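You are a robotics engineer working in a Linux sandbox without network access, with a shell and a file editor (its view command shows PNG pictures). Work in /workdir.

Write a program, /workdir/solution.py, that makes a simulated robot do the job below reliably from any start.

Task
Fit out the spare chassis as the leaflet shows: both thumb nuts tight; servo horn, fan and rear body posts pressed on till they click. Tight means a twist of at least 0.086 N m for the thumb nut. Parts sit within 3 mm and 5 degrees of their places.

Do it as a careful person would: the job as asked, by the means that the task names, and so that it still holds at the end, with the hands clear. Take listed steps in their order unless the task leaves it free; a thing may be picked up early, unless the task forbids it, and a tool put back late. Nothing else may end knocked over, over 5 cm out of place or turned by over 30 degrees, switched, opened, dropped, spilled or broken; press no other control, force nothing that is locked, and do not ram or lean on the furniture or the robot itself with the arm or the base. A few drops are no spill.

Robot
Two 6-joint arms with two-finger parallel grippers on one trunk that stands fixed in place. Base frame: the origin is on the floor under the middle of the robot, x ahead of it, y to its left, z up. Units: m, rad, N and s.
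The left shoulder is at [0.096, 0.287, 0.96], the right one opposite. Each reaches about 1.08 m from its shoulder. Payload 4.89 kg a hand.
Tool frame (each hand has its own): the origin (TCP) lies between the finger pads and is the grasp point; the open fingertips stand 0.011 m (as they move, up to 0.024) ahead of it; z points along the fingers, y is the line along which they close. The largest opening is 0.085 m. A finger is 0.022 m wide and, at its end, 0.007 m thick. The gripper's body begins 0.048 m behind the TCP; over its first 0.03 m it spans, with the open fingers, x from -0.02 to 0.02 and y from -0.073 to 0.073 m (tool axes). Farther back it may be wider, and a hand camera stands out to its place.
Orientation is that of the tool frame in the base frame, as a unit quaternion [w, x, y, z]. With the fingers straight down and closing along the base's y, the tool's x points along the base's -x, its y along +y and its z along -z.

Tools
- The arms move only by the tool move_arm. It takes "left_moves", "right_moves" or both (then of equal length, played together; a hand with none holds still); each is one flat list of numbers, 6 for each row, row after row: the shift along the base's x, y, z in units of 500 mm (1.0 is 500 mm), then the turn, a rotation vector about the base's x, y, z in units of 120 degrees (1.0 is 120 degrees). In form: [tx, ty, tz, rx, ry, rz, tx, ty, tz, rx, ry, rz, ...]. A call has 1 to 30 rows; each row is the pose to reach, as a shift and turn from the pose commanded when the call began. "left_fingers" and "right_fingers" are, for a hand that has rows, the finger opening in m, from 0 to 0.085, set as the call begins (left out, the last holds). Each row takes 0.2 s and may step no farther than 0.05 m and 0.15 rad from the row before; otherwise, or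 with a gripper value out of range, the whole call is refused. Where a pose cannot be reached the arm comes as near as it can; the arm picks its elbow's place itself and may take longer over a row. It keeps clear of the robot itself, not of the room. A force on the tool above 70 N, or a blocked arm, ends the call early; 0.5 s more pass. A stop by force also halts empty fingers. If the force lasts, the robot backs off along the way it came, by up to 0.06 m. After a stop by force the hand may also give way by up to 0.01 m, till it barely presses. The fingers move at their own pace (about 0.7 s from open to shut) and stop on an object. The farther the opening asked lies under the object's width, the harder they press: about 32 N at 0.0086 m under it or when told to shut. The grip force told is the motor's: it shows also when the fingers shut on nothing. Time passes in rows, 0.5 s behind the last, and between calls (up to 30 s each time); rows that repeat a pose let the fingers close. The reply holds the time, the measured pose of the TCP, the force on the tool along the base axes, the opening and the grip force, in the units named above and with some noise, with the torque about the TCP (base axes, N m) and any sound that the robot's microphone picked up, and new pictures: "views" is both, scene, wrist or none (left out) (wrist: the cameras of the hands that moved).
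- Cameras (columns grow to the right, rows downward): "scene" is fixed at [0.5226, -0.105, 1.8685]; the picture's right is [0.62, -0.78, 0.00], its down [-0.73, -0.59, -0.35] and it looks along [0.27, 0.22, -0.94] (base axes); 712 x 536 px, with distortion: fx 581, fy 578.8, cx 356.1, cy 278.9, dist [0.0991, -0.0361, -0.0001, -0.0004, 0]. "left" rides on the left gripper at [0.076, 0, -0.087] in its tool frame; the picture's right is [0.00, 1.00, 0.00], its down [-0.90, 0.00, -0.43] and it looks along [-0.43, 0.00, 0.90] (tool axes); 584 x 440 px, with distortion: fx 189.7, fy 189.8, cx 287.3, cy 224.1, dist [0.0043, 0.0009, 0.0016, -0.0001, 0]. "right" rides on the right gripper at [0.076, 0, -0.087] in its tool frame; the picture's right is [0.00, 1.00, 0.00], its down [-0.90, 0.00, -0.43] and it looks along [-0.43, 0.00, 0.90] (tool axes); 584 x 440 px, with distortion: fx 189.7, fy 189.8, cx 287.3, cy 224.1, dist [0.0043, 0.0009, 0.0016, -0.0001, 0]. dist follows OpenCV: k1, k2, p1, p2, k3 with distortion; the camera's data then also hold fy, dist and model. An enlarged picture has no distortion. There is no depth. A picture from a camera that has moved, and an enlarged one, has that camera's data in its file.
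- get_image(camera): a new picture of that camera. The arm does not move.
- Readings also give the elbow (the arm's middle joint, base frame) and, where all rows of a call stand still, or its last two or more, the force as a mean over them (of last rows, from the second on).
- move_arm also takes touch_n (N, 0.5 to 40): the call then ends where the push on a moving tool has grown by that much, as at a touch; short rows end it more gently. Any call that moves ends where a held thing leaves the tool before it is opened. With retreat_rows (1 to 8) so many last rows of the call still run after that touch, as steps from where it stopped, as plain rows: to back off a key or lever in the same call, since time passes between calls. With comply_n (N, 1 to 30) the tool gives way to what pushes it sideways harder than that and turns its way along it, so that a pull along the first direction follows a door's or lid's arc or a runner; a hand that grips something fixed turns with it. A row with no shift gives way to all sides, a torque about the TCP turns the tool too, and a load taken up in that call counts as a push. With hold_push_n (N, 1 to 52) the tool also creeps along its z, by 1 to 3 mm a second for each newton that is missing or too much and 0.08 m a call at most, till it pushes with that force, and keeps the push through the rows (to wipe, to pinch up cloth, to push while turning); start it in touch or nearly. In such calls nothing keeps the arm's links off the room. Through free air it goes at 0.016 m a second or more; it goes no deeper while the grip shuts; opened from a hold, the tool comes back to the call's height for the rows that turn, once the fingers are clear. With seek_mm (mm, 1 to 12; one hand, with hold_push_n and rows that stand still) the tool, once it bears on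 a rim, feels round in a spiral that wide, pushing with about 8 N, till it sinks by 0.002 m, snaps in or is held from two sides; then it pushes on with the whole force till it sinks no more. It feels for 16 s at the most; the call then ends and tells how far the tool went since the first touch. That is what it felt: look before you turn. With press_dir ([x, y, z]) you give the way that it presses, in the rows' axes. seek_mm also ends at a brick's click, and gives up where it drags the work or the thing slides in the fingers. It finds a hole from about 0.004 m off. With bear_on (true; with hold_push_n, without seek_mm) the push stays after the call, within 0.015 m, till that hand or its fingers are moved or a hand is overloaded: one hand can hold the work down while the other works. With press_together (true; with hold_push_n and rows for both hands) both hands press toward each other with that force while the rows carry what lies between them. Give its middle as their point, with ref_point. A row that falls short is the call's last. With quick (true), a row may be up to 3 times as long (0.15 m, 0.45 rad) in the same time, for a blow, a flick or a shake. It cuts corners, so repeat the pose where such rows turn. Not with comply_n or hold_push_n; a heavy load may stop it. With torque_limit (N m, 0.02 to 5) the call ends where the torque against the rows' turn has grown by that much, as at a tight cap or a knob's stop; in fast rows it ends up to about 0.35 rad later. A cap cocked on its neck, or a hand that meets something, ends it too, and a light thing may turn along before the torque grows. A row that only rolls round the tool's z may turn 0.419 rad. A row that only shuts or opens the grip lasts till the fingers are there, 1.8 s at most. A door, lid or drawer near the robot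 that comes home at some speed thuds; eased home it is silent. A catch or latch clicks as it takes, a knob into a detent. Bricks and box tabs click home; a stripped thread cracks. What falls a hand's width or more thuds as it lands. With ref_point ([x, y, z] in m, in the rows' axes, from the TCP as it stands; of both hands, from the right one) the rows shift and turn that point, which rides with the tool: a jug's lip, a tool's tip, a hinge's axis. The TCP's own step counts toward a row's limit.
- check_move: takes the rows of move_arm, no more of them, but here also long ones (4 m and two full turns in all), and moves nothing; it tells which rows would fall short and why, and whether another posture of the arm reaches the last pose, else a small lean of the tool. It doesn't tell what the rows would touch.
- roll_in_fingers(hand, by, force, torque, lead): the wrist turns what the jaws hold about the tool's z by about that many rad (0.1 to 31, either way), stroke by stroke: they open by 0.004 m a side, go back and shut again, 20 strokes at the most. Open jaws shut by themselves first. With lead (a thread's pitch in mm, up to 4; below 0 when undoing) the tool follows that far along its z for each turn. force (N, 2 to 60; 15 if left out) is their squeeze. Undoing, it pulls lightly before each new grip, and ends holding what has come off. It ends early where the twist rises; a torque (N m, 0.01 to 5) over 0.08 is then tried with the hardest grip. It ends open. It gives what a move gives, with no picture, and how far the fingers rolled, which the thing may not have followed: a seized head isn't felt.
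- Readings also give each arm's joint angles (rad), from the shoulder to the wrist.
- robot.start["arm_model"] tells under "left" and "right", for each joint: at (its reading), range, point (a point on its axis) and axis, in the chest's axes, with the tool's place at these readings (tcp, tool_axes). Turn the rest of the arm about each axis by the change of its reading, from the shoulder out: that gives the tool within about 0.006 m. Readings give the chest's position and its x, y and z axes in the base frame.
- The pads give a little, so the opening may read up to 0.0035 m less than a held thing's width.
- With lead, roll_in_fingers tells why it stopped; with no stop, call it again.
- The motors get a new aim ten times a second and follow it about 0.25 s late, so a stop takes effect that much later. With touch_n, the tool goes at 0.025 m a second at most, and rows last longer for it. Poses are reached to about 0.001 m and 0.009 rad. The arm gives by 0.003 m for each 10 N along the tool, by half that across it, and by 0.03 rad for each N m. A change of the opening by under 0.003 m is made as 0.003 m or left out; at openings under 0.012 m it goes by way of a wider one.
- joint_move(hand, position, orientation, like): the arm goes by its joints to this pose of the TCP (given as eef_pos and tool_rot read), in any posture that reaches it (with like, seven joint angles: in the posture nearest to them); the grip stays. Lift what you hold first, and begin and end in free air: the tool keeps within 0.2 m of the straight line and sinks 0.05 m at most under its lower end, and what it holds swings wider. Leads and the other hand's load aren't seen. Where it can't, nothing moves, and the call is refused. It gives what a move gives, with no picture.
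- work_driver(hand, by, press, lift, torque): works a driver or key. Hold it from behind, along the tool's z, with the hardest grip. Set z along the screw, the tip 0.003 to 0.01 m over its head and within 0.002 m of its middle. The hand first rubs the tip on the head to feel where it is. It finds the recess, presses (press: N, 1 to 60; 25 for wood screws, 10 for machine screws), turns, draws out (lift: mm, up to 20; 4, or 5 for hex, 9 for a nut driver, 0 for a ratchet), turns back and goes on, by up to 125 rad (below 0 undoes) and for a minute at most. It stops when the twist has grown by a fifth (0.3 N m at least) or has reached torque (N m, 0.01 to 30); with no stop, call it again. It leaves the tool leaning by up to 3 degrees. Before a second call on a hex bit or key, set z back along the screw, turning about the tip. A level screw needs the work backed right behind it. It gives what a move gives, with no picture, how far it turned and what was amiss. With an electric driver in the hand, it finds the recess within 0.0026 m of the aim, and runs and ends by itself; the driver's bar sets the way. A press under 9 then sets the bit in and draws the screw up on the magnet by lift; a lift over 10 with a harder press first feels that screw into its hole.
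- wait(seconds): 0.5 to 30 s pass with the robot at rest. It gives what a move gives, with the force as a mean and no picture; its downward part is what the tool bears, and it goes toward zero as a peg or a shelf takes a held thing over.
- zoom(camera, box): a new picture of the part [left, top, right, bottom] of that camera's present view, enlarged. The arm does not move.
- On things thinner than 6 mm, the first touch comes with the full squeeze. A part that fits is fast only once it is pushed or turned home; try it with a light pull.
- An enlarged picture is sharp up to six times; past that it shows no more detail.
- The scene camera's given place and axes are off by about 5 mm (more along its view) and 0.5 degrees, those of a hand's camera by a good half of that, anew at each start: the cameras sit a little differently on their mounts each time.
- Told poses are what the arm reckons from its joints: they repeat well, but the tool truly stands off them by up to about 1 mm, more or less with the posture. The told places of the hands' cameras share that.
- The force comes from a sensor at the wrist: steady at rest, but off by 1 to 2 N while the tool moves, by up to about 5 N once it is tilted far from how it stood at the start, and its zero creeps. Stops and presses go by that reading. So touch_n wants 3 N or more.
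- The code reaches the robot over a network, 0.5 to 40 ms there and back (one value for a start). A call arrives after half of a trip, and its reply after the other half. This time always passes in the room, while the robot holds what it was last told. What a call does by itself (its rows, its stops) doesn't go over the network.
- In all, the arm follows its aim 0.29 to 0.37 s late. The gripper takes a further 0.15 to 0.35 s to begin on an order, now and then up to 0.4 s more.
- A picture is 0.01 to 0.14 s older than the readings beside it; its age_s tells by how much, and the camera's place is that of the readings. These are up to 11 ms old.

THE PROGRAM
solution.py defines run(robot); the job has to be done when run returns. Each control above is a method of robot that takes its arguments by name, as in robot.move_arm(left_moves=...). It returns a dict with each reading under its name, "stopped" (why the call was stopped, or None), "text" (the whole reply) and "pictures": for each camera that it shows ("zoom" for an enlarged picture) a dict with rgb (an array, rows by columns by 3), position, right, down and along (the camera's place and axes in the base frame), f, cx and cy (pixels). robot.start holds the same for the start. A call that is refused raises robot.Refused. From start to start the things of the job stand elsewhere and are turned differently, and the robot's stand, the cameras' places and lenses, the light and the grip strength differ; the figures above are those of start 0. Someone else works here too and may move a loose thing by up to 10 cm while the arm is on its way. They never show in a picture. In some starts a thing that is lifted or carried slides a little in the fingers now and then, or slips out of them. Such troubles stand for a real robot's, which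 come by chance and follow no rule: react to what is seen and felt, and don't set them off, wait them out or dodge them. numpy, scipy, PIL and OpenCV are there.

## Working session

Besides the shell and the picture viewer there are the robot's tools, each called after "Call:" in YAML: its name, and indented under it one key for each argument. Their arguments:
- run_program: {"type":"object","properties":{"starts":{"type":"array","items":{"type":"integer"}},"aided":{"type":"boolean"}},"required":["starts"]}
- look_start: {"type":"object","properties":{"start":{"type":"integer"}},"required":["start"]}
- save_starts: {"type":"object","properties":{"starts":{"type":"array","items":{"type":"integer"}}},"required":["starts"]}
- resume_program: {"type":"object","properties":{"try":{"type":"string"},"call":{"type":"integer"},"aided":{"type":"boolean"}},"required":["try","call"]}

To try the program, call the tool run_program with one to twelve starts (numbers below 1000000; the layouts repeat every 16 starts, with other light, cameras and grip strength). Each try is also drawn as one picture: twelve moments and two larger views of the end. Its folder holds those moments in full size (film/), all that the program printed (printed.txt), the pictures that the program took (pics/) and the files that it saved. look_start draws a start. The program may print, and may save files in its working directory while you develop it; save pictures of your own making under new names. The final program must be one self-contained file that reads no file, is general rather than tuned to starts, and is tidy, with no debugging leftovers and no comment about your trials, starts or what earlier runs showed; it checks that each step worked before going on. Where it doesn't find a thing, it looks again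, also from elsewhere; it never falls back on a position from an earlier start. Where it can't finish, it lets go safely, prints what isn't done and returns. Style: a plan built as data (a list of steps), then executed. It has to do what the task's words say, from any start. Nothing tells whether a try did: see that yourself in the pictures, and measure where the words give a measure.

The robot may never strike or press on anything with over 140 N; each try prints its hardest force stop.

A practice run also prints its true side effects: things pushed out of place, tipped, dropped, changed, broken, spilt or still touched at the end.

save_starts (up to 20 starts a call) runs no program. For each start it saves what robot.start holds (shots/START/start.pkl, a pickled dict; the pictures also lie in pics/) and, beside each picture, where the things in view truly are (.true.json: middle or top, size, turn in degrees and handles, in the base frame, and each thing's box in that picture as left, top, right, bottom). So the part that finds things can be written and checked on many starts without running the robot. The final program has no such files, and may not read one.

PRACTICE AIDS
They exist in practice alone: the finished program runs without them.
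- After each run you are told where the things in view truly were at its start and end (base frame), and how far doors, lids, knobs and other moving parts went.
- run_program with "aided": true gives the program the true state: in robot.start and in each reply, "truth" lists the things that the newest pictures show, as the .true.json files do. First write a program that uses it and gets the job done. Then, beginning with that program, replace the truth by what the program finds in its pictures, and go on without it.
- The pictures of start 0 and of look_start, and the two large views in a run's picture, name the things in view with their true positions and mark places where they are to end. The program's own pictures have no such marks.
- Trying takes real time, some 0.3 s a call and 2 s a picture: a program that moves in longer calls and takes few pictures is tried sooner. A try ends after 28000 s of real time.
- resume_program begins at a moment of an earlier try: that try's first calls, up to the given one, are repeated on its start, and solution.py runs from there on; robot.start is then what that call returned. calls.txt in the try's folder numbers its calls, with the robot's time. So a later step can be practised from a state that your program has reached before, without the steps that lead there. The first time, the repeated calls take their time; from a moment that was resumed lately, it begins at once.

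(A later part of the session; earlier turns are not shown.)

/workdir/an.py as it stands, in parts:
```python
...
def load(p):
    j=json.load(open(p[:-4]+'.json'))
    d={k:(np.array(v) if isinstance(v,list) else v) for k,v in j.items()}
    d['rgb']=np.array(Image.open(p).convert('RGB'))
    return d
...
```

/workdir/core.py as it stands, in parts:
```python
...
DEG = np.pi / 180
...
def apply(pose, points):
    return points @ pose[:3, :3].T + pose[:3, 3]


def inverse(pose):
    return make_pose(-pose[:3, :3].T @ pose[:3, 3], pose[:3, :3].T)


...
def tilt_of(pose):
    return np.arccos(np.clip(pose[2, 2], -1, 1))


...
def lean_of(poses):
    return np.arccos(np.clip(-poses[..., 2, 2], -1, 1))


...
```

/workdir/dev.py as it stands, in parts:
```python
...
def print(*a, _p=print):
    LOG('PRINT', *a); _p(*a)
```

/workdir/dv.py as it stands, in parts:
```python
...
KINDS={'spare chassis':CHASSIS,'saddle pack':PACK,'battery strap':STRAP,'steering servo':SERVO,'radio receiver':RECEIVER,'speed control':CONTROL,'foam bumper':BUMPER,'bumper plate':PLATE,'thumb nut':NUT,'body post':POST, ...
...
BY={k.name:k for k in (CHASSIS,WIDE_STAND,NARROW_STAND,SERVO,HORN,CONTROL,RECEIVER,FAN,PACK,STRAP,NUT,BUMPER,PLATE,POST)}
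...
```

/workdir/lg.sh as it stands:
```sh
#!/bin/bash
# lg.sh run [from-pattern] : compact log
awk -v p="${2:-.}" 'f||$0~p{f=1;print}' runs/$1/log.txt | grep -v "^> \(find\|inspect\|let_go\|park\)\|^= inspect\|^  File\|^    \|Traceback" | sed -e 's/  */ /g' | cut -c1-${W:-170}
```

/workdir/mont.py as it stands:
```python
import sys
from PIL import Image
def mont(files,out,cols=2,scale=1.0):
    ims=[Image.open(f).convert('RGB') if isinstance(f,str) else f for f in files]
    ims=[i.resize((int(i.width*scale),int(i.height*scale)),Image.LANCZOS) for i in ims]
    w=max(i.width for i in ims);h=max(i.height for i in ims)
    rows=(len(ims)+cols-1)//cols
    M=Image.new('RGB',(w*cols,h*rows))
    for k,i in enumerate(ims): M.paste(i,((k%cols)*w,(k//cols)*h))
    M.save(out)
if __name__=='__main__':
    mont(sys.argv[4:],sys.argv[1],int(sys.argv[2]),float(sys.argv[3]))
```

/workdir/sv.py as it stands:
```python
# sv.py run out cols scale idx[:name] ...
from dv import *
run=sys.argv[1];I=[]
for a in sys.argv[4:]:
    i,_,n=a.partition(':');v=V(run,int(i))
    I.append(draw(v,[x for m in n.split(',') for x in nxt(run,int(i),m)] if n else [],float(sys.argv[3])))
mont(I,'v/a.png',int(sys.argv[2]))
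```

```bash
cd /workdir && grep -n "STATE\|PRINT" runs/025_start16/log.txt | cut -c1-120; W=190 ./lg.sh 025_start16 | sed -n '1,110p'
```

```text
43:STATE 0 call 24
214:PRINT At the steering servo: the steering servo does not sit in its place.
259:STATE 1 call 168
325:PRINT At the servo horn: the fingers have no room as they now hold the servo horn.
438:PRINT At the servo horn: the servo horn does not go into its place.
496:STATE 2 call 310
576:STATE 3 call 367
619:STATE 4 call 392
667:STATE 5 call 421
710:STATE 6 call 446
753:STATE 7 call 472
768:PRINT At the battery strap: there is no way to take the battery strap.
813:STATE 8 call 504
957:STATE 9 call 622
1102:STATE 10 call 742
1169:PRINT At the foam bumper: the foam bumper is not in the fingers as it was.
1208:PRINT At the foam bumper: the foam bumper is not in the fingers as it was.
1247:PRINT At the foam bumper: the foam bumper is not in the fingers as it was.
1286:PRINT At the foam bumper: the foam bumper is not in the fingers as it was.
1325:PRINT At the foam bumper: the foam bumper is not in the fingers as it was.
1364:PRINT At the foam bumper: the foam bumper is not in the fingers as it was.
1403:PRINT At the foam bumper: the foam bumper is not in the fingers as it was.
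1417:STATE 11 call 936
1471:PRINT At the bumper plate: the bumper plate does not sit in its place.
1526:PRINT At the bumper plate: the bumper plate does not sit in its place.
1581:PRINT At the bumper plate: the bumper plate does not sit in its place.
1636:PRINT At the bumper plate: the bumper plate does not sit in its place.
1691:PRINT At the bumper plate: the bumper plate does not sit in its place.
1746:PRINT At the bumper plate: the bumper plate does not sit in its place.
1801:PRINT At the bumper plate: the bumper plate does not sit in its place.
1805:STATE 14 call 1154
1808:PRINT  **bumper 46,192,-3 y-1 T0; **plate 0,1,-22 y0 T0; **post 128,25,-27 y-0 T0; **post 128,79,-27 y-0 T0
1809:PRINT failed ['foam bumper', 'bumper plate'] real 3083 cpu 565 robot 2005 calls 1154
> survey 
> overview 0
 #1 2s move 6 finge=0.085 -> [ 815.6 -219.9 1073.4] L0 F[-0.5 -0.3 0.3] Mz0.00 w85.1 g0 
> calibrate right
 #2 4s move 2 finge=0.06 -> [ 815.7 -220.1 1073. ] L0 F[-0.2 0.6 0.7] Mz0.00 w60.5 g0 
 view 0 zoom 3.2
 #5 7s move 2 finge=0.025 -> [ 815.9 -219.7 1072.5] L0 F[0.2 0.3 1. ] Mz0.00 w25.2 g0 
 view 1 zoom 4.7
 #8 10s move 2 finge=0.085 -> [ 815.9 -219.7 1072.4] L0 F[0.4 0.2 0.6] Mz0.00 w85.1 g0 
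= mount_error -> [ 1.1 -2.8 -2.7] T0.6 y0.1 0.996 
 view 2 zoom 1.6
 #11 14s move 10 -> [ 550.3 -500.4 1099.2] L0 F[ 0.5 -0.4 0.3] Mz-0.01 w85.1 g0 
 #12 17s move 7 finge=0.085 -> [ 815.9 149.8 1072.9] L0 F[-0.6 -0.4 -0.5] Mz-0.01 w85.1 g0 
> calibrate left
 #13 18s move 2 finge=0.06 -> [ 815.8 150. 1073. ] L0 F[-0.2 -0.5 -0.4] Mz0.00 w60.5 g0 
 view 3 zoom 3.2
 #16 21s move 2 finge=0.025 -> [ 815.6 149.2 1073.2] L0 F[-0.4 -0.3 -0.8] Mz0.00 w25.2 g0 
 view 4 zoom 4.7
 #19 24s move 2 finge=0.085 -> [ 815.6 149.2 1073.2] L0 F[-0.4 -0.2 -0.5] Mz0.00 w84.8 g0 
= mount_error -> [-3. -2.4 -3.5] T0.6 y-0.2 0.983 
 view 5 zoom 1.6
 #22 28s move 10 finge=0.085 -> [ 816.3 520.7 1073.3] L0 F[ 0.4 -0.7 0.3] Mz0.00 w84.8 g0 
 view 6 zoom 1.6
= overview 0 -> [2s]
 matches chassis 0.76 [714.3 188.8 740. ] T0.0 y-76.7 [3s]
 matches wide stand 0.50 [819.1 -50.9 740. ] T0.0 y0.0 | 0.50 [819.2 -51. 740. ] T0.0 y0.0 [4s]
 matches narrow stand 0.86 [799.7 458.6 740. ] T0.0 y0.0 [4s]
 matches foam bumper [12s]
 matches battery pack 0.49 [ 833.1 -182.4 740. ] T0.0 y88.0 | 0.44 [ 833. -179.5 743. ] T0.0 y90.0 [1s]
 matches battery pack 0.40 [ 903.2 -254.3 740. ] T0.0 y90.0 | 0.40 [ 903.4 -254.3 740. ] T0.0 y90.0 [1s]
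 matches battery strap 0.43 [768.9 -34. 755. ] T0.0 y-1.9 | 0.41 [769. -34.9 755. ] T0.0 y-2.8 [8s]
 matches bumper plate 0.57 [709.5 554.6 740. ] T0.0 y82.1 | 0.56 [709.7 554.6 740. ] T0.0 y82.1 [2s]
 matches steering servo [5s]
 matches speed control [2s]
 matches receiver 0.88 [897.9 197.2 740. ] T0.0 y71.3 | 0.85 [897.7 198. 740. ] T0.0 y71.3 [1s]
 matches fan 0.24 [ 894.3 -135.7 746. ] T0.0 y67.9 [1s]
 matches servo horn 0.62 [753.1 457.7 757.6] T0.0 y-94.4 [2s]
 matches body post 0.62 [840.6 -71.1 760.8] T0.0 y20.9 | 0.38 [884.8 -70.7 750. ] T0.0 y0.0 [1s]
 matches body post 0.38 [884.8 -70.7 750. ] T0.0 y0.0 [1s]
 matches thumb nut 0.32 [796. -69.6 758. ] T0.0 y-27.7 | 0.24 [752.9 -69.8 758. ] T0.0 y0.0 [1s]
 matches thumb nut 0.24 [752.9 -69.8 758. ] T0.0 y0.0 [1s]
 fit refit chassis share 0.87 d[0.63 0.43 0.3 ] r[-0.14 -0.02 0.88] -> [714.9 189.2 740.3] T0.1 y-75.8
STATE 0 call 24
> carry_out steering servo
> mount steering servo steering servo
> overview 0
 #25 62s move 8 -> [ 549.9 600.4 1100.2] L0 F[-0.9 0.5 0.3] Mz-0.01 w84.8 g0 
 #26 65s move 10 finge=0.085 -> [ 816.2 -219.5 1072.6] L0 F[ 0.8 -0.8 0.4] Mz-0.01 w85.1 g0 
 view 7 zoom 1.6
 #29 68s move 10 -> [ 549.9 -500.4 1100.3] L0 F[ 0.3 -0.3 -0.6] Mz-0.01 w85.1 g0 
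 #30 72s move 13 finge=0.085 -> [ 815.8 149.7 1072.8] L0 F[ 0. 0.3 -0.2] Mz0.00 w84.8 g0 
 view 8 zoom 1.6
 #33 76s move 10 finge=0.085 -> [ 815.7 520.4 1073.2] L0 F[-0.6 0. 0.6] Mz-0.01 w84.8 g0 
 view 9 zoom 1.6
= overview 0 -> 
 matches steering servo [4s]
 matches steering servo tumbled [38s]
 #36 109s move 8 finge=0.085 -> [697.8 320.4 919.7] L0 F[0.3 0.2 0.8] Mz-0.01 w84.8 g0 
 view 10 zoom 1.9
 #39 112s move 3 finge=0.085 -> [697.9 230.2 919.7] L0 F[0.6 0. 0.1] Mz-0.01 w84.8 g0 
 view 11 zoom 1.8
 matches steering servo [5s]
 matches steering servo tumbled [40s]
 #42 144s move 4 finge=0.085 -> [740.7 144.8 920.2] L0 F[ 0.4 -0.2 0.6] Mz0.00 w84.8 g0 
 view 12 zoom 1.7
 #45 147s move 3 finge=0.085 -> [741.2 54.4 920.9] L0 F[ 0.2 1.2 -0.4] Mz-0.01 w84.8 g0 
 view 13 zoom 1.6
 matches steering servo 0.16 [687.1 315.4 744.5] T0.0 y-84.9 | 0.15 [689.3 308.8 771.5] T0.0 y-104.6 [5s]
 matches steering servo tumbled 0.16 [687.6 295.1 758.7] T77.4 y155.0 | 0.15 [692.1 294.3 784.4] T174.6 y116.1 [43s]
 #48 180s move 7 finge=0.085 -> [737.1 318.6 865.4] L0 F[0.5 0.4 0.8] Mz0.00 w84.8 g0 
 view 14 zoom 4.4
 #51 183s move 4 finge=0.085 -> [647. 310.9 864.9] L0 F[ 0.2 -0.4 -0.1] Mz-0.01 w84.8 g0 
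 view 15 zoom 5.7
 fit refit chassis share 0.83 d[ 0.73 -0.16 -0.39] r[0.18 0.04 0.03] -> [715.6 189.1 739.9] T0.0 y-75.8
= locate steering servo [687.1 315.4 744.5] T0.0 y-84.9 0.012 -> 0.0323 [652.8 307.6 747.9] T0.0 y-1.0 [14s]
 #54 201s move 4 finge=0.085 -> [684. 270.4 862.9] L0 F[ 0. 0.7 -0.1] Mz-0.01 w84.8 g0 
 view 16 zoom 4.6
 #57 204s move 5 finge=0.085 -> [722.2 352.6 862.7] L0 F[ 0. -0.3 -0.1] Mz0.00 w84.8 g0 
 view 17 zoom 4.2
 fit refit chassis share 0.82 d[-0.18 0.04 -0.2 ] r[-0.02 0.02 -0.05] -> [715.5 189.1 739.7] T0.0 y-75.8
= locate steering servo [687.6 295.1 758.7] T77.4 y155.0 0.012 -> 0.0396 [702.6 288.4 768.3] T26.8 y-104.4 [12s]
> overview 0.09
 #60 221s move 11 -> [ 550. 600.1 1100.1] L0 F[-0.7 0.3 0.7] Mz0.00 w84.8 g0 
 #61 225s move 11 finge=0.085 -> [ 771.5 -130.3 1073.8] L0 F[ 0.2 0.5 -0.1] Mz-0.01 w85.1 g0 
 view 18 zoom 1.7
 #64 230s move 11 -> [ 550.5 -499.8 1099.5] L0 F[-0.4 -0.9 -0.2] Mz0.00 w85.1 g0 
 #65 234s move 11 finge=0.085 -> [ 771.4 240.4 1072.8] L0 F[ 0.6 0. -0.1] Mz0.00 w84.8 g0 
 view 19 zoom 1.7
 #68 238s move 10 finge=0.085 -> [ 770.8 610.8 1073.2] L0 F[-0.9 -0.5 0.1] Mz0.00 w84.8 g0 
 view 20 zoom 1.7
= overview 0.09 -> 
 matches steering servo [6s]
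 matches steering servo tumbled [41s]
> overview -0.09
 #71 271s move 6 -> [ 549.5 600.2 1099.9] L0 F[-0.3 0. 0.3] Mz-0.01 w84.8 g0 
 #72 274s move 8 finge=0.085 -> [ 770.1 -310.8 1073.7] L0 F[0.2 0.1 0.4] Mz-0.01 w85.1 g0 
 view 21 zoom 1.7
 #75 279s move 8 -> [ 550.6 -500.1 1100.3] L0 F[ 0.5 -0.4 -0.4] Mz-0.01 w85.1 g0 
 #76 282s move 14 finge=0.085 -> [ 770.7 60.7 1073.4] L0 F[0.7 0.5 0.1] Mz0.00 w84.8 g0 
 view 22 zoom 1.7
 #79 287s move 10 finge=0.085 -> [ 771.5 429.6 1072.9] L0 F[-0.7 0.6 0.7] Mz-0.01 w84.8 g0 
 view 23 zoom 1.7
= overview -0.09 -> 
 matches steering servo 0.59 [819. 562.6 740. ] T0.0 y-140.0 [4s]
 #82 295s move 8 finge=0.085 -> [852.8 527.8 860.2] L0 F[-0.6 0.1 0.1] Mz0.02 w84.8 g0 
 view 24 zoom 3.9
 #85 298s move 5 finge=0.085 -> [794.8 597. 860.3] L0 F[-0.6 -0.3 -0.2] Mz-0.01 w84.8 g0 
 view 25 zoom 4.7
 fit refit narrow stand share 0.97 d[-0.06 1.45 -0.46] r[-0.01 0. 0.29] -> [799.6 460. 739.5] T0.0 y0.3
= locate steering servo [819. 562.6 740. ] T0.0 y-140.0 0.012 -> 0.964 [818.6 562.1 739.9] T0.0 y-141.9 
```

```bash
cd /workdir && sed -n '122,500p' runs/025_start16/log.txt | grep -v "^> \(find\|inspect\|let_go\|park\)\|^= inspect\|^  view" | sed -e 's/  */ /g' -e 's/finge=/f=/' -e 's/ Mz[-0-9.]*//' | cut -c1-150 | sed -n '1,125p'
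```

```text
 fit pick steering servo share 0.86 d[0.01 0.1 0. ] r[-0.13 0.11 0.03] -> [818.7 562.2 739.9] T0.2 y-141.8
 #91 309s move 1 -> [818.6 562.2 814.8] L0 F[-0.3 0.7 0.4] w32.0 g0 
 #92 311s move 8 touch=4 -> [818.5 562.3 780.3] L0 F[-0.4 0.3 0.4] w32.0 g0 
 #93 313s move 2 f=0.011 -> [818.5 562.3 780.3] L0 F[-0.5 0.3 0.6] w20.0 g30 
 #94 314s move 4 -> [818.7 562.2 794.7] L0 F[-0.6 -0.4 -0.8] w20.0 g29 
> put_in_place steering servo left c0.3 lean 0/0 w20/32/28 steering servo
> line_up left steering servo steering servo [0. 0. 0.] T0.0 y0.0 0.0823
 #95 318s move 12 -> [743.4 263.9 865.7] L0 F[-0.5 0.5 -0.7] w20.0 g29 
 held steering servo share 0.68/0.69 d[-0.6 0.01 0. ] r[-0.02 0.22 0.1 ]
 fit refit chassis share 0.62 d[-0.18 0.36 0.32] r[ 0. -0.06 -0.02] -> [715.3 189.5 740. ] T0.0 y-75.8
 #98 320s move 2 -> [743.5 263.9 802.9] L1 F[ 0.2 -0.4 -0.2] w20.0 g29 
 held steering servo share 0.66/0.79 d[ 1.81 -0.12 -1.89] r[-0.04 2.4 -0.18]
 fit refit chassis share 0.75 d[0.12 0.02 0.18] r[-0.01 0.05 -0.02] -> [715.4 189.5 740.2] T0.0 y-75.9
 #101 323s move 1 -> [743.1 264.2 800.7] L3 F[-0.3 0.3 -0.1] w20.0 g29 
 held steering servo share 0.73/0.74 d[ 0.08 -0.05 -0. ] r[-0.03 0.03 -0.1 ]
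 fit refit chassis share 0.80 d[-0.08 -0.24 0.06] r[0.01 0. 0.04] -> [715.3 189.2 740.3] T0.0 y-75.8
 #104 326s move 1 -> [742.8 264.1 801.1] L3 F[ 0.1 0.6 -0.4] w20.0 g29 
> seat left steering servo steering servo False
 left 19.3
 #105 327s move 8 touch=4.0 -> [742.8 264.4 794. ] L3 F[0. 0. 0.4] w20.0 g29 TOUCH 
 left 12.2
 #106 328s move 5 touch=9 -> [742.9 264.2 793.9] L3 F[ 0.1 -0.4 0.4] w20.0 g30 TOUCH 
 left 12.1
= seat left steering servo steering servo False -> False 
 #107 330s move 3 -> [742.9 264.2 805.7] L3 F[-0.2 0.6 -0.1] w20.0 g30 
> line_up left steering servo steering servo [0. 0. 0.] T0.0 y0.0 0.019
 #108 331s move 4 -> [742.5 264.1 801. ] L3 F[ 0.2 0.3 -0.6] w20.0 g29 
 held steering servo share 0.76/0.76 d[-0.04 0.01 -0.02] r[-0. -0.02 -0.1 ]
 fit refit chassis share 0.79 d[ 0.04 0.16 -0.06] r[-0. 0. -0.01] -> [715.4 189.4 740.2] T0.0 y-75.8
 #111 334s move 1 -> [742.8 264.1 800.7] L3 F[ 0. 0.1 -0.5] w20.0 g29 
> seat left steering servo steering servo False
 left 19.0
 #112 335s move 7 touch=4.0 -> [742.9 264. 794. ] L3 F[0.2 0.7 0.9] w20.0 g29 TOUCH 
 left 12.3
 #113 337s move 5 touch=9 -> [743. 263.8 793.9] L3 F[ 0.1 -0.1 1.4] w20.0 g29 TOUCH 
 left 12.2
= seat left steering servo steering servo False -> False 
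 #114 338s move 3 -> [742.7 263.8 805.8] L3 F[ 0.1 0.5 -0.1] w20.0 g29 
> line_up left steering servo steering servo [0. 0. 0.] T0.0 y0.0 0.019
 #115 340s move 4 -> [742.5 264.2 800.2] L3 F[-0.2 0.7 0.2] w20.0 g29 
 held steering servo share 0.76/0.76 d[-0.02 -0.03 -0.01] r[ 0.01 -0.07 -0.08]
 fit refit chassis share 0.79 d[-0.05 0.1 -0.02] r[-0.01 -0. 0.02] -> [715.3 189.5 740.2] T0.0 y-75.8
 #118 342s move 1 -> [742.7 264.2 800.4] L3 F[-0.5 0.9 0.1] w20.0 g29 
> seat left steering servo steering servo True
 left 18.7
 #119 344s move 7 touch=4.0 -> [743.1 264. 794. ] L3 F[ 0. -0.1 0.3] w20.0 g29 TOUCH 
 left 12.3
 #120 348s move 4 hold_=8 seek_=3 -> [743. 262.7 783.8] L2 F[0.3 1. 1.6] w20.0 g30 stopped in row 4 (left hand): it sank and bears again, or is held f
 left 2.1
 #121 349s move 2 touch=9 -> [743.2 262.8 783.6] L2 F[-2. 2.3 9. ] w20.0 g29 
 left 1.9
= seat left steering servo steering servo True -> False 
 #122 351s move 5 -> [742.8 262.8 801.7] L2 F[ 0.5 0.3 -0.6] w20.0 g30 
 #123 351s move 1 -> [743.7 263.1 805.6] L2 F[-0.2 -0.3 -0.4] w20.0 g29 
> line_up left steering servo steering servo [0. 0. 0.] T0.0 y0.0 0.019
 #124 353s move 4 -> [743.4 263.8 800.8] L3 F[0.3 0.2 0.1] w20.0 g29 
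 held steering servo share 0.75/0.76 d[ 0.01 0.04 -0.01] r[-0.01 -0.07 -0.02]
 fit refit chassis share 0.81 d[ 0.14 -0.12 -0.1 ] r[ 0. 0.01 -0.03] -> [715.5 189.4 740.1] T0.1 y-75.9
 #127 356s move 1 -> [743.2 264.1 800.5] L3 F[0.2 0.5 0.3] w20.0 g29 
> seat left steering servo steering servo True
 left 19.0
 #128 357s move 7 touch=4.0 -> [743.8 263.1 792.2] L3 F[ 0.3 -0.6 0.5] w20.0 g30 TOUCH 
 left 10.7
 #129 375s move 4 hold_=8 seek_=3 -> [739.3 265.1 783.4] L3 F[ 3.9 -3.5 7.6] w20.0 g29 the left tool went since the first touch: [-0.0045, 0.0019, -0.
 left 1.9
 #130 376s move 2 touch=9 -> [738.9 265.5 782.5] L3 F[ 1.3 -2.2 15.4] w20.0 g30 
 left 1.0
= seat left steering servo steering servo True -> True 
 #131 378s move 2 f=0.028 -> [738.9 265.5 782.7] L2 F[0.1 0. 0.7] w28.1 g0 
 #132 380s move 3 -> [737.2 266.5 810.6] L3 F[ 0.5 0.2 -0.2] w28.1 g0 
 #133 381s move 1 -> [739.4 265.8 816.9] L3 F[-0.1 -0.1 -0.1] w28.1 g0 
> confirm steering servo steering servo 0
 fit refit chassis share 0.73 d[-2.13 1.25 0.12] r[-0.01 -0.05 0.9 ] -> [713.3 190.6 740.2] T0.0 y-74.9
 fit confirm steering servo share 0.66 d[2.1 0.31 0.09] r[ 0.01 0.2 -0.98] -> [738.1 268.1 743.3] T1.6 y-74.1
 #136 383s move 1 -> [739.1 265.8 827.3] L3 F[ 0.5 -0.2 -0.7] w28.1 g0 
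 #137 389s move 19 f=0.085 -> [700.3 254.8 864. ] L0 F[0.2 0.9 0.3] w85.1 g0 
 #140 391s move 4 f=0.085 -> [786.5 279.1 863.5] L1 F[-0.1 -0.3 0. ] w85.1 g0 
 fit refit chassis share 0.74 d[-0.06 -0.22 -0.04] r[0. 0.02 0.02] -> [713.3 190.4 740.2] T0.0 y-74.9
= locate steering servo [738.1 267.9 743.3] T1.6 y-74.1 0.012 -> 0.623 [739.4 266.2 742.6] T0.0 y-74.5 [7s]
! confirm the steering servo does not sit in its place
! mount the steering servo does not sit in its place
PRINT At the steering servo: the steering servo does not sit in its place.
> recover steering servo
> mount steering servo steering servo
 #143 401s move 3 f=0.085 -> [786.6 279.3 863.8] L0 F[-0.9 0.1 1.1] w85.1 g0 
 #146 404s move 4 f=0.085 -> [700.4 254.9 863.6] L0 F[-0.6 0.2 -0.7] w85.1 g0 
 fit refit chassis share 0.77 d[ 0.05 -0.07 -0.17] r[-0. 0. 0.08] -> [713.3 190.3 740. ] T0.0 y-74.9
= locate steering servo [738.1 267.9 743.3] T1.6 y-74.1 0.012 -> 0.661 [739.2 266.1 742.8] T0.0 y-74.6 [13s]
= route steering servo steering servo -> left c0.3 lean 0/0 w20/32/28 True 
> pick steering servo left c0.3 lean 0/0 w20/32/28
 #149 423s move 11 f=0.032 -> [738.9 266.3 832.5] L0 F[ 0.3 0.1 -0.1] w31.7 g0 
 fit pick steering servo share 0.89 d[ 0.17 -0.3 0.06] r[-0.15 -0.13 -0.17] -> [739.4 265.8 742.8] T0.2 y-74.7
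 #152 425s move 1 -> [739.6 266.3 817.5] L0 F[-0.5 0.2 -0.1] w31.7 g0 
 #153 427s move 7 touch=4 -> [739.2 266.2 782.4] L0 F[ 0. -0.1 -0.2] w31.7 g0 
 #154 429s move 2 f=0.011 -> [739.1 266.2 782.5] L0 F[ 0.3 0.1 -0.7] w20.0 g30 
 #155 430s move 4 -> [739.1 266. 797.6] L0 F[ 0.9 0.7 -0.5] w20.0 g30 
> put_in_place steering servo left c0.3 lean 0/0 w20/32/28 steering servo
> line_up left steering servo steering servo [0. 0. 0.] T0.0 y0.0 0.082
 #156 432s move 4 -> [739.4 266.3 864.5] L0 F[ 0.1 0.5 -0.6] w20.0 g30 
 held steering servo share 0.71/0.73 d[-0.26 -0.01 -0.08] r[ 0.11 0.17 -0.1 ]
 fit refit chassis share 0.86 d[ 0.12 -0.46 1.11] r[-0.04 0.04 0.04] -> [713.4 189.9 741.1] T0.1 y-74.8
 #159 435s move 2 -> [739.4 266.4 802.5] L1 F[0.3 0.5 0.3] w20.0 g30 
 held steering servo share 0.64/0.73 d[ 0.86 0.08 -0.79] r[ 0.07 1.14 -0.09]
 fit refit chassis share 0.91 d[ 0.29 0.1 -1.02] r[ 0.05 -0.05 0.07] -> [713.7 190. 740.1] T0.0 y-74.7
 #162 437s move 1 -> [740.1 266. 800.7] L2 F[0.8 0.4 0.1] w20.0 g30 
> seat left steering servo steering servo False
 left 18.9
 #163 439s move 7 touch=4.0 -> [739.8 266.5 793.1] L2 F[-0.1 0.7 -0.9] w20.0 g29 TOUCH 
 left 11.3
 #164 440s move 5 touch=9 -> [740.2 266.5 783.3] L1 F[-2.1 -0.1 6.8] w20.0 g30 
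 left 1.5
= seat left steering servo steering servo False -> True 
 #165 442s move 2 f=0.028 -> [740.1 266.5 783.3] L1 F[0. 0.5 0. ] w28.1 g0 
 #166 444s move 3 -> [739.4 266.6 814.6] L1 F[ 0. -0.6 -0.8] w28.1 g0 
> confirm steering servo steering servo 0
 fit refit chassis share 0.75 d[-0.06 -0.05 -0.14] r[ 0. -0.03 -0.03] -> [713.7 189.9 740. ] T0.0 y-74.8
 fit confirm steering servo share 0.69 d[-0.38 -0.46 0.13] r[-0.06 0.04 0.1 ] -> [740. 265.5 743.1] T1.0 y-74.4
STATE 1 call 168
> carry_out servo horn
> mount servo horn servo horn
 #169 446s move 1 -> [739.5 266.3 824.2] L1 F[-0.4 0.6 -0.5] w28.1 g0 
 #170 450s move 13 f=0.085 -> [746.1 413.7 865.3] L0 F[ 0. 0.2 -0.6] w85.1 g0 
 #173 454s move 4 f=0.085 -> [753.5 502.2 865.9] L0 F[ 0.4 -0.2 -0.4] w85.1 g0 
 fit refit chassis share 0.00 d[0. 0. 0.] r[0. 0. 0.] -> [713.7 189.9 740. ] T0.0 y-74.8
 fit refit narrow stand share 0.62 d[-0.57 -0.14 1.14] r[ 0.02 0.01 -0.32] -> [799. 459.9 740.7] T0.0 y-0.0
```

```bash
cd /workdir && cat > h1.py <<'E'
# true minus believed pose of held parts (tool axes)
from dv import *
for run in sys.argv[1:]:
    last=None
    for f in sorted(glob.glob(f'runs/{run}/views/*.pkl')):
        d=pickle.load(open(f,'rb'))
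        for n,p,h,s in d['things']:
            if h is not None and d['truth']:
                k=BY[n];P=d['hand']@h;m=apply(P,k.middle)
                T=[t for t in d['truth'] if KINDS.get(t['name']) is k]
                if not T: continue
                t=min(T,key=lambda t:np.linalg.norm(t['centre']-m))
                e=(t['centre']-m)@d['hand'][:3,:3]*1000
                if last!=n: print('\n',run[:3],n,end=': ')
                last=n
                print('v%d %s T%.0f/%.0f;'%(d['index'],','.join('%.1f'%x for x in e),t['tilt'],tilt_of(P)/DEG),end=' ')
E
python3 h1.py 025_start16 025_start2; python3 -c "
import pickle
d=pickle.load(open('/workdir/runs/025_start16/views/028.pkl','rb'));print(d['truth'][:3])"
```

```text
 025 steering servo: v27 0.4,-1.0,-0.7 T0/0; v28 0.2,-0.8,-0.3 T1/1; v29 -0.9,-0.5,2.2 T3/1; v30 -0.9,-0.5,1.6 T3/1; v31 -0.7,-0.6,1.5 T3/1; v32 -1.0,-0.2,1.5 T3/1; v39 0.8,1.1,0.5 T1/0; v40 1.1,0.8,0.5 T1/1; 
 025 servo horn: v45 -1.1,1.0,3.0 T2/1; v46 0.0,0.4,2.5 T5/1; v47 -1.6,-0.1,2.9 T3/1; v48 -0.6,0.7,-2.7 T1/1; v49 -0.8,0.9,0.1 T10/1; v50 0.8,0.3,4.2 T11/7; v54 -0.1,0.8,2.2 T1/1; v55 -1.0,0.5,2.8 T1/2; v56 -0.7,0.3,-3.2 T1/2; v57 0.1,0.5,-2.9 T0/2; v58 0.2,1.0,-2.7 T2/2; v59 1.3,0.4,-2.9 T4/3; v63 -0.5,0.5,1.5 T1/2; v64 -1.3,0.6,2.0 T1/2; 
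 025 speed control: v72 -0.9,0.4,0.5 T0/0; v76 0.7,0.2,0.6 T3/1; v77 0.4,0.9,-0.5 T2/1; 
 025 receiver: v82 0.4,0.5,-0.4 T0/0; v83 0.2,0.9,-0.0 T0/1; 
 025 fan: v88 0.4,-0.2,-0.8 T1/1; v89 1.1,-0.8,-0.9 T0/1; 
 025 battery pack: v94 1.3,0.8,-0.9 T0/0; v95 1.2,0.3,-0.5 T1/1; v100 -0.1,0.3,-0.3 T0/0; v101 1.2,0.9,-0.7 T1/1; 
 025 battery strap: v108 0.9,0.5,-0.2 T1/0; v109 -0.5,0.9,-2.6 T2/1; 
 025 thumb nut: v114 0.4,1.0,0.3 T1/0; v115 1.9,0.8,-1.0 T8/1; v124 0.2,1.3,-0.9 T2/0; v125 0.0,1.4,-0.0 T6/1; 
 025 foam bumper: v137 -1.4,1.0,1.0 T0/0; v141 -0.7,1.3,1.7 T0/1; v142 -1.4,1.1,2.1 T0/1; v146 -0.5,0.6,1.4 T0/0; v147 -0.2,0.9,1.1 T0/0; v151 -1.3,0.1,0.6 T0/0; v152 -1.6,1.1,0.8 T0/0; v156 -0.3,0.1,1.2 T0/0; v157 -0.4,0.2,0.7 T0/0; v161 -0.9,0.1,0.8 T1/1; v162 -1.2,0.7,0.3 T0/1; v166 -0.6,0.2,0.8 T0/0; v167 -1.2,0.6,1.0 T1/0; v171 -0.9,0.7,1.4 T0/0; v172 -1.1,0.8,1.3 T0/1; 
 025 bumper plate: v176 -0.2,1.0,-0.0 T0/0; v177 -0.4,0.7,-0.1 T1/1; v184 -1.1,0.9,0.5 T1/1; v185 -0.9,0.7,1.6 T1/1; v192 -1.2,1.1,1.2 T2/1; v193 -0.7,0.2,-0.9 T2/1; v200 -0.6,0.6,-0.4 T2/1; v201 -0.9,0.2,-0.3 T2/1; v208 -1.6,0.4,-0.1 T2/0; v209 -0.9,0.5,0.1 T2/1; v216 -1.4,0.1,1.5 T0/1; v217 -0.1,0.9,-0.4 T1/1; v224 -1.0,0.6,0.7 T0/1; v225 -0.6,0.4,0.9 T0/1; 
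 025 steering servo: v22 0.9,-0.7,0.3 T1/0; v23 1.3,-0.8,-0.2 T1/1; v24 0.5,-0.2,1.4 T3/1; v25 0.3,-0.5,1.3 T3/1; v26 0.1,-0.4,2.0 T3/1; v27 0.1,-0.3,2.2 T3/1; v28 0.5,-0.9,1.0 T4/3; v32 0.1,0.4,0.3 T0/0; v33 1.7,0.6,0.5 T1/1; v34 -0.0,0.9,1.9 T3/1; 
 025 servo horn: v42 -1.1,-0.5,2.6 T1/2; v43 -0.3,0.2,3.1 T1/2; 
 025 speed control: v48 1.0,-0.2,-0.3 T0/0; v49 1.0,-0.4,-0.1 T0/1; v50 1.2,-1.2,-1.0 T1/1; 
 025 receiver: v55 0.8,-0.1,0.4 T0/0; v56 0.4,-0.5,1.0 T0/1; 
 025 fan: v61 1.1,-0.4,-0.7 T1/1; v62 0.1,-0.0,1.0 T1/1; v69 0.6,-0.5,0.3 T2/2; v70 0.5,0.1,0.1 T2/1; v71 0.3,-0.3,0.7 T3/2; v82 1.2,-0.0,0.5 T2/1; v83 0.9,-0.3,0.6 T2/2; v90 0.6,-0.3,0.3 T0/1; v91 1.1,-0.4,0.1 T1/1; v92 1.7,0.2,0.5 T1/2; v96 1.4,0.1,1.0 T1/2; v97 1.2,-0.3,1.0 T1/2; v98 1.2,0.1,0.6 T3/3; v102 0.7,-0.4,0.5 T0/0; v103 0.2,-0.4,0.6 T0/1; v104 0.5,-0.4,-0.6 T5/1; v105 1.1,-0.3,-0.5 T5/1; v106 1.2,-0.5,-1.1 T5/1; v107 1.9,-0.6,-2.1 T8/2; 
 025 battery pack: v111 1.3,-0.7,-0.3 T0/0; v112 0.6,-0.1,0.2 T0/1; v117 0.6,-0.7,1.0 T0/0; v118 0.0,-0.4,0.5 T0/1; 
 025 battery strap: v123 0.2,-1.3,0.1 T2/1; v124 -0.9,-1.0,-2.9 T4/1; 
 025 thumb nut: v129 0.8,-0.3,0.3 T0/0; v130 1.9,-0.1,-0.9 T6/1; v139 1.1,0.4,-0.3 T0/0; v140 2.7,-0.2,-1.9 T7/1; 
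 025 foam bumper: v149 0.9,-0.5,2.3 T1/0; v150 0.9,-0.2,2.4 T1/0; v154 1.3,-0.1,1.2 T0/0; v155 0.9,0.4,1.3 T0/0; v159 0.2,0.2,1.2 T1/0; v160 0.4,0.0,0.2 T1/0; v164 -1.1,-0.5,1.3 T0/0; v165 -0.4,-0.2,1.0 T0/0; v169 -0.2,-0.7,1.8 T0/0; v170 -0.1,-0.7,1.7 T0/0; v174 -0.7,-0.4,1.4 T0/1; v175 -0.7,-0.5,2.0 T0/1; [{'name': 'spare chassis', 'centre': [0.712, 0.206, 0.776], 'size': [0.364, 0.188, 0.072], 'yaw': -76.0, 'tilt': 0, 'foot_top_z': [0.74, 0.812]}, {'name': 'saddle pack', 'centre': [0.904, -0.254, 0.751], 'size': [0.069, 0.045, 0.023], 'yaw': 92.0, 'tilt': 0, 'foot_top_z': [0.74, 0.763]}, {'name': 'saddle pack', 'centre': [0.834, -0.181, 0.751], 'size': [0.069, 0.045, 0.023], 'yaw': 89.0, 'tilt': 0, 'foot_top_z': [0.74, 0.763]}]
```

```bash
cd /workdir && cat > h2.py <<'E'
# true middle of held parts in tool axes
from dv import *
for run in sys.argv[1:]:
    last=None
    for f in sorted(glob.glob(f'runs/{run}/views/*.pkl')):
        d=pickle.load(open(f,'rb'))
        for n,p,h,s in d['things']:
            if h is not None and d['truth']:
                k=BY[n];P=d['hand']@h;m=apply(P,k.middle)
                T=[t for t in d['truth'] if KINDS.get(t['name']) is k]
                if not T: continue
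                t=min(T,key=lambda t:np.linalg.norm(t['centre']-m))
                e=apply(inverse(d['hand']),np.array(t['centre']))*1000
                if last!=n: print('\n',run[:3],n,end=': ')
                last=n
                print('v%d %s T%.0f/L%.0f;'%(d['index'],','.join('%.1f'%x for x in e),t['tilt'],lean_of(d['hand'])/DEG),end=' ')
E
python3 h2.py 012_start0 013_start0 014_start0 015_start0 016_start0 017_start0 018_start0 019_start16 2>&1 | cut -c1-330; grep -h -i "slid\|left the tool" runs/*/log.txt | cut -c1-250 | head
```

```text
 012 steering servo: v10 0.6,-0.0,20.5 T0/L0; v11 0.3,-0.8,20.6 T3/L2; 
 012 servo horn: v15 8.7,0.2,20.1 T2/L1; v16 8.4,-0.1,20.7 T1/L2; 
 012 speed control: v20 -0.4,-0.5,17.5 T2/L15; v24 0.2,0.6,18.5 T2/L1; v25 0.3,0.7,18.9 T3/L2; v26 0.2,0.4,19.0 T6/L5; 
 012 receiver: v30 -0.2,0.5,22.3 T0/L0; v31 -0.6,0.2,21.9 T1/L1; 
 012 fan: v35 0.8,0.1,27.1 T1/L7; v36 1.0,-0.2,27.0 T0/L8; 
 013 battery pack: v40 0.3,-0.2,25.2 T1/L1; v41 -0.1,-0.4,25.4 T0/L1; v45 1.1,0.1,27.6 T0/L0; v46 0.9,0.4,27.2 T1/L1; 
 015 battery strap: v50 -0.1,0.2,22.4 T0/L0; v51 0.2,0.3,22.4 T2/L2; 
 019 battery strap: v10 0.8,0.4,22.1 T0/L0; v11 0.9,0.7,22.2 T0/L1; 
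 019 thumb nut: v16 1.0,0.7,22.3 T3/L0; v17 1.5,1.0,22.7 T3/L1; 
  #38 98s move 16 -> [739.7  24.1 864.8] L0 F[-0.1  0.2  0.2] Mz-0.01 w3.6 g0 stopped in row 7 (left hand): the held thing left the tool; the commanded pose is now the measured one  {'left_mean force': [0.13, 0.12, 0.25], 'right_mean force': [0.11, 0
! line_up the left arm did not arrive (stopped in row 7 (left hand): the held thing left the tool; the commanded pose is now the measured one)
! fit the left arm did not arrive (stopped in row 7 (left hand): the held thing left the tool; the commanded pose is now the measured one)
<run_path>.Trouble: the left arm did not arrive (stopped in row 7 (left hand): the held thing left the tool; the commanded pose is now the measured one)
  #337 717s move 9 -> [661.6 119.8 853.8] L2 F[-0.4  0.  -0.3] Mz-0.01 w18.5 g0 stopped in row 7 (left hand): the held thing left the tool; the commanded pose is now the measured one  {'heard': 'snap'}
! line_up the left arm did not arrive (stopped in row 7 (left hand): the held thing left the tool; the commanded pose is now the measured one)
! put_in_place the left arm did not arrive (stopped in row 7 (left hand): the held thing left the tool; the commanded pose is now the measured one)
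! mount the left arm did not arrive (stopped in row 7 (left hand): the held thing left the tool; the commanded pose is now the measured one)
PRINT At the fan: the left arm did not arrive (stopped in row 7 (left hand): the held thing left the tool; the commanded pose is now the measured one).
```

```bash
cd /workdir && python3 sv.py 025_start16 3 0.9 27:steering 28:steering 29:steering 45:horn 48:horn 49:horn 114:nut 115:nut 137:foam
```

```text
(no output)
```

View /workdir/v/a.png

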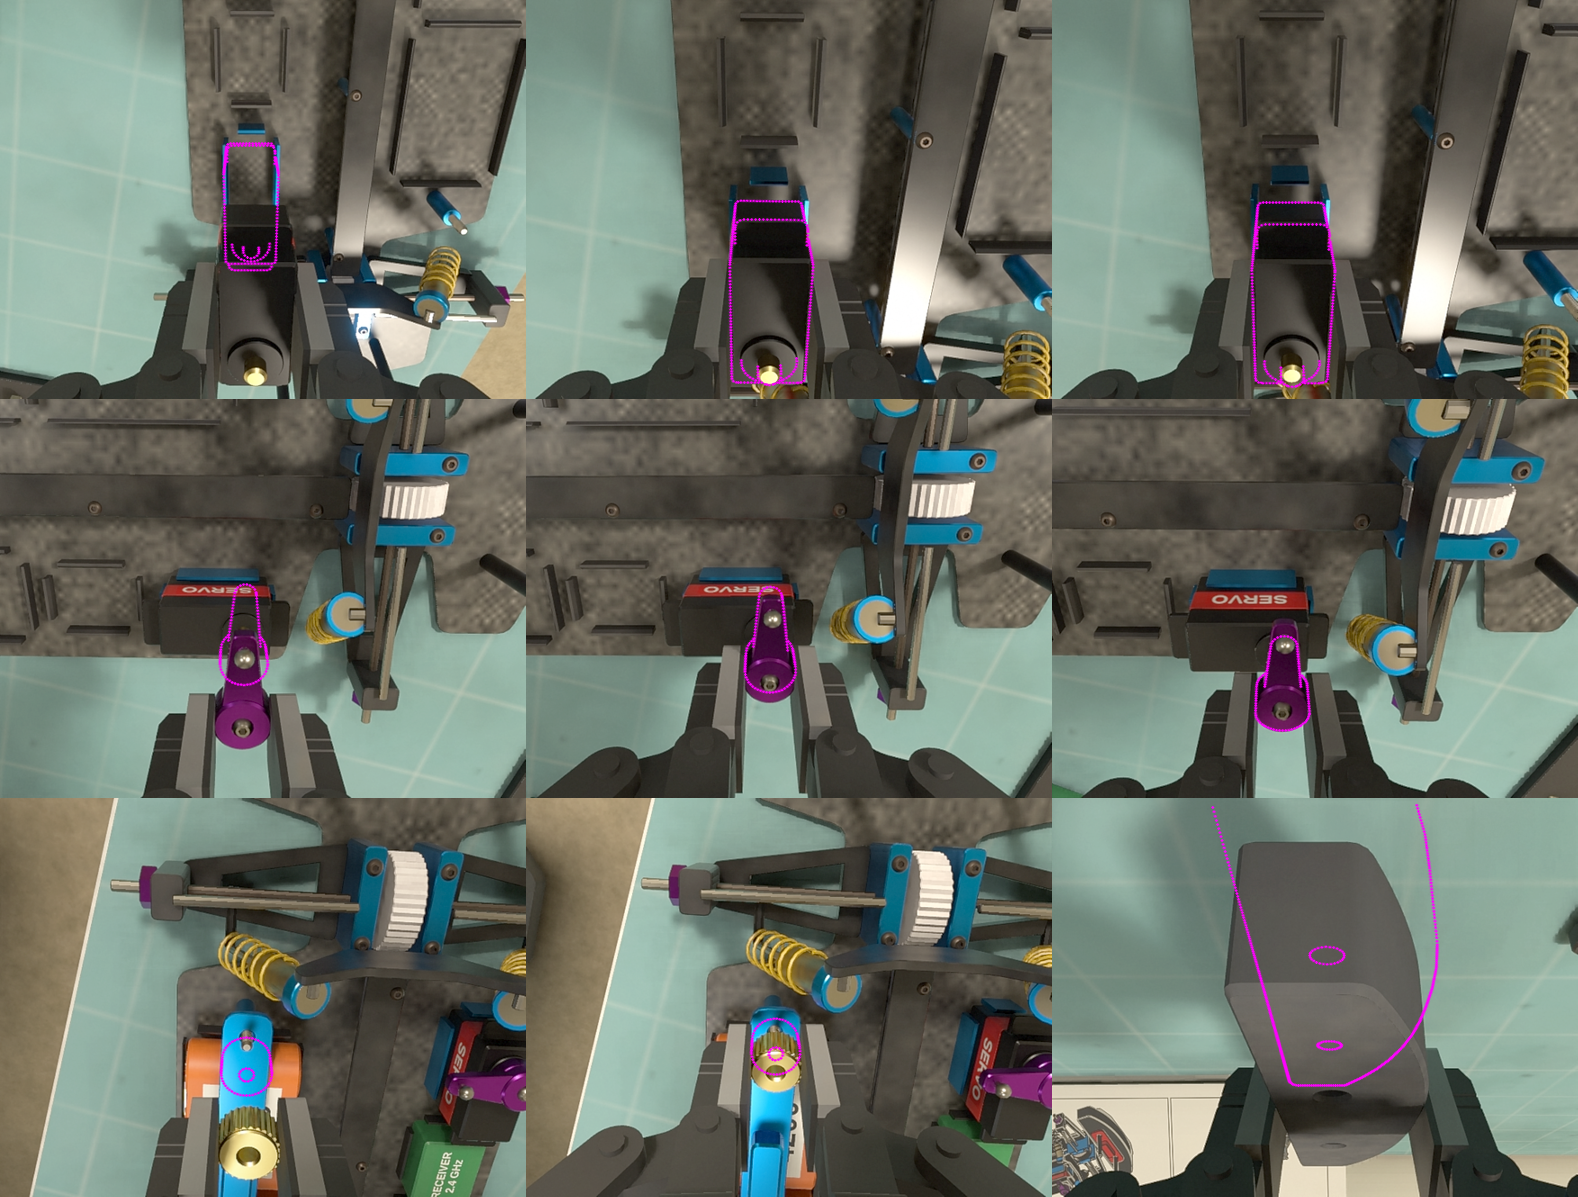

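```bash
cd /workdir && cat > cl.sh <<'E'
#!/bin/bash
# cl.sh run from to : compact log lines
sed -n "$2,$3p" runs/$1/log.txt | grep -v "^> \(find\|inspect\|let_go\|park\|mount\|put_in\|carry_out\)\|^= inspect\|^! \|^= overview\|${X:-^zzz}" | sed -e 's/  */ /g' -e 's/finge=/f=/' -e "${MZ:-s/ Mz[-0-9.]*//}" -e 's/ move / m/' -e 's/ L0 / /' -e 's/fit refit /~/' -e 's/share //' -e 's/\(steering\|battery\|thumb\|foam\|speed\|body\) //g' | cut -c1-${W:-140}
E
chmod +x cl.sh; grep -n "STATE\|PRINT" runs/025_start2/log.txt | cut -c1-90 | head -22
```

```text
43:STATE 0 call 24
179:PRINT At the steering servo: the steering servo does not go into its place.
247:STATE 1 call 156
309:STATE 2 call 197
357:STATE 3 call 226
400:STATE 4 call 251
458:PRINT At the fan: the fan does not sit in its place.
506:PRINT At the fan: the right arm did not arrive (None).
544:PRINT At the fan: the left arm did not arrive (stopped in row 7 (left hand): the held 
589:PRINT At the fan: the chassis is not where it was.
658:PRINT At the fan: the left arm did not arrive (None).
714:PRINT At the fan: the left arm did not arrive (None).
828:PRINT At the fan: the fan does not go into its place.
842:STATE 5 call 521
886:STATE 6 call 547
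931:STATE 7 call 573
977:STATE 8 call 599
1126:STATE 9 call 722
1312:STATE 10 call 878
1342:PRINT At the foam bumper: the foam bumper is not in the fingers as it was.
1380:PRINT At the foam bumper: the foam bumper is not in the fingers as it was.
1418:PRINT At the foam bumper: the foam bumper is not in the fingers as it was.
```

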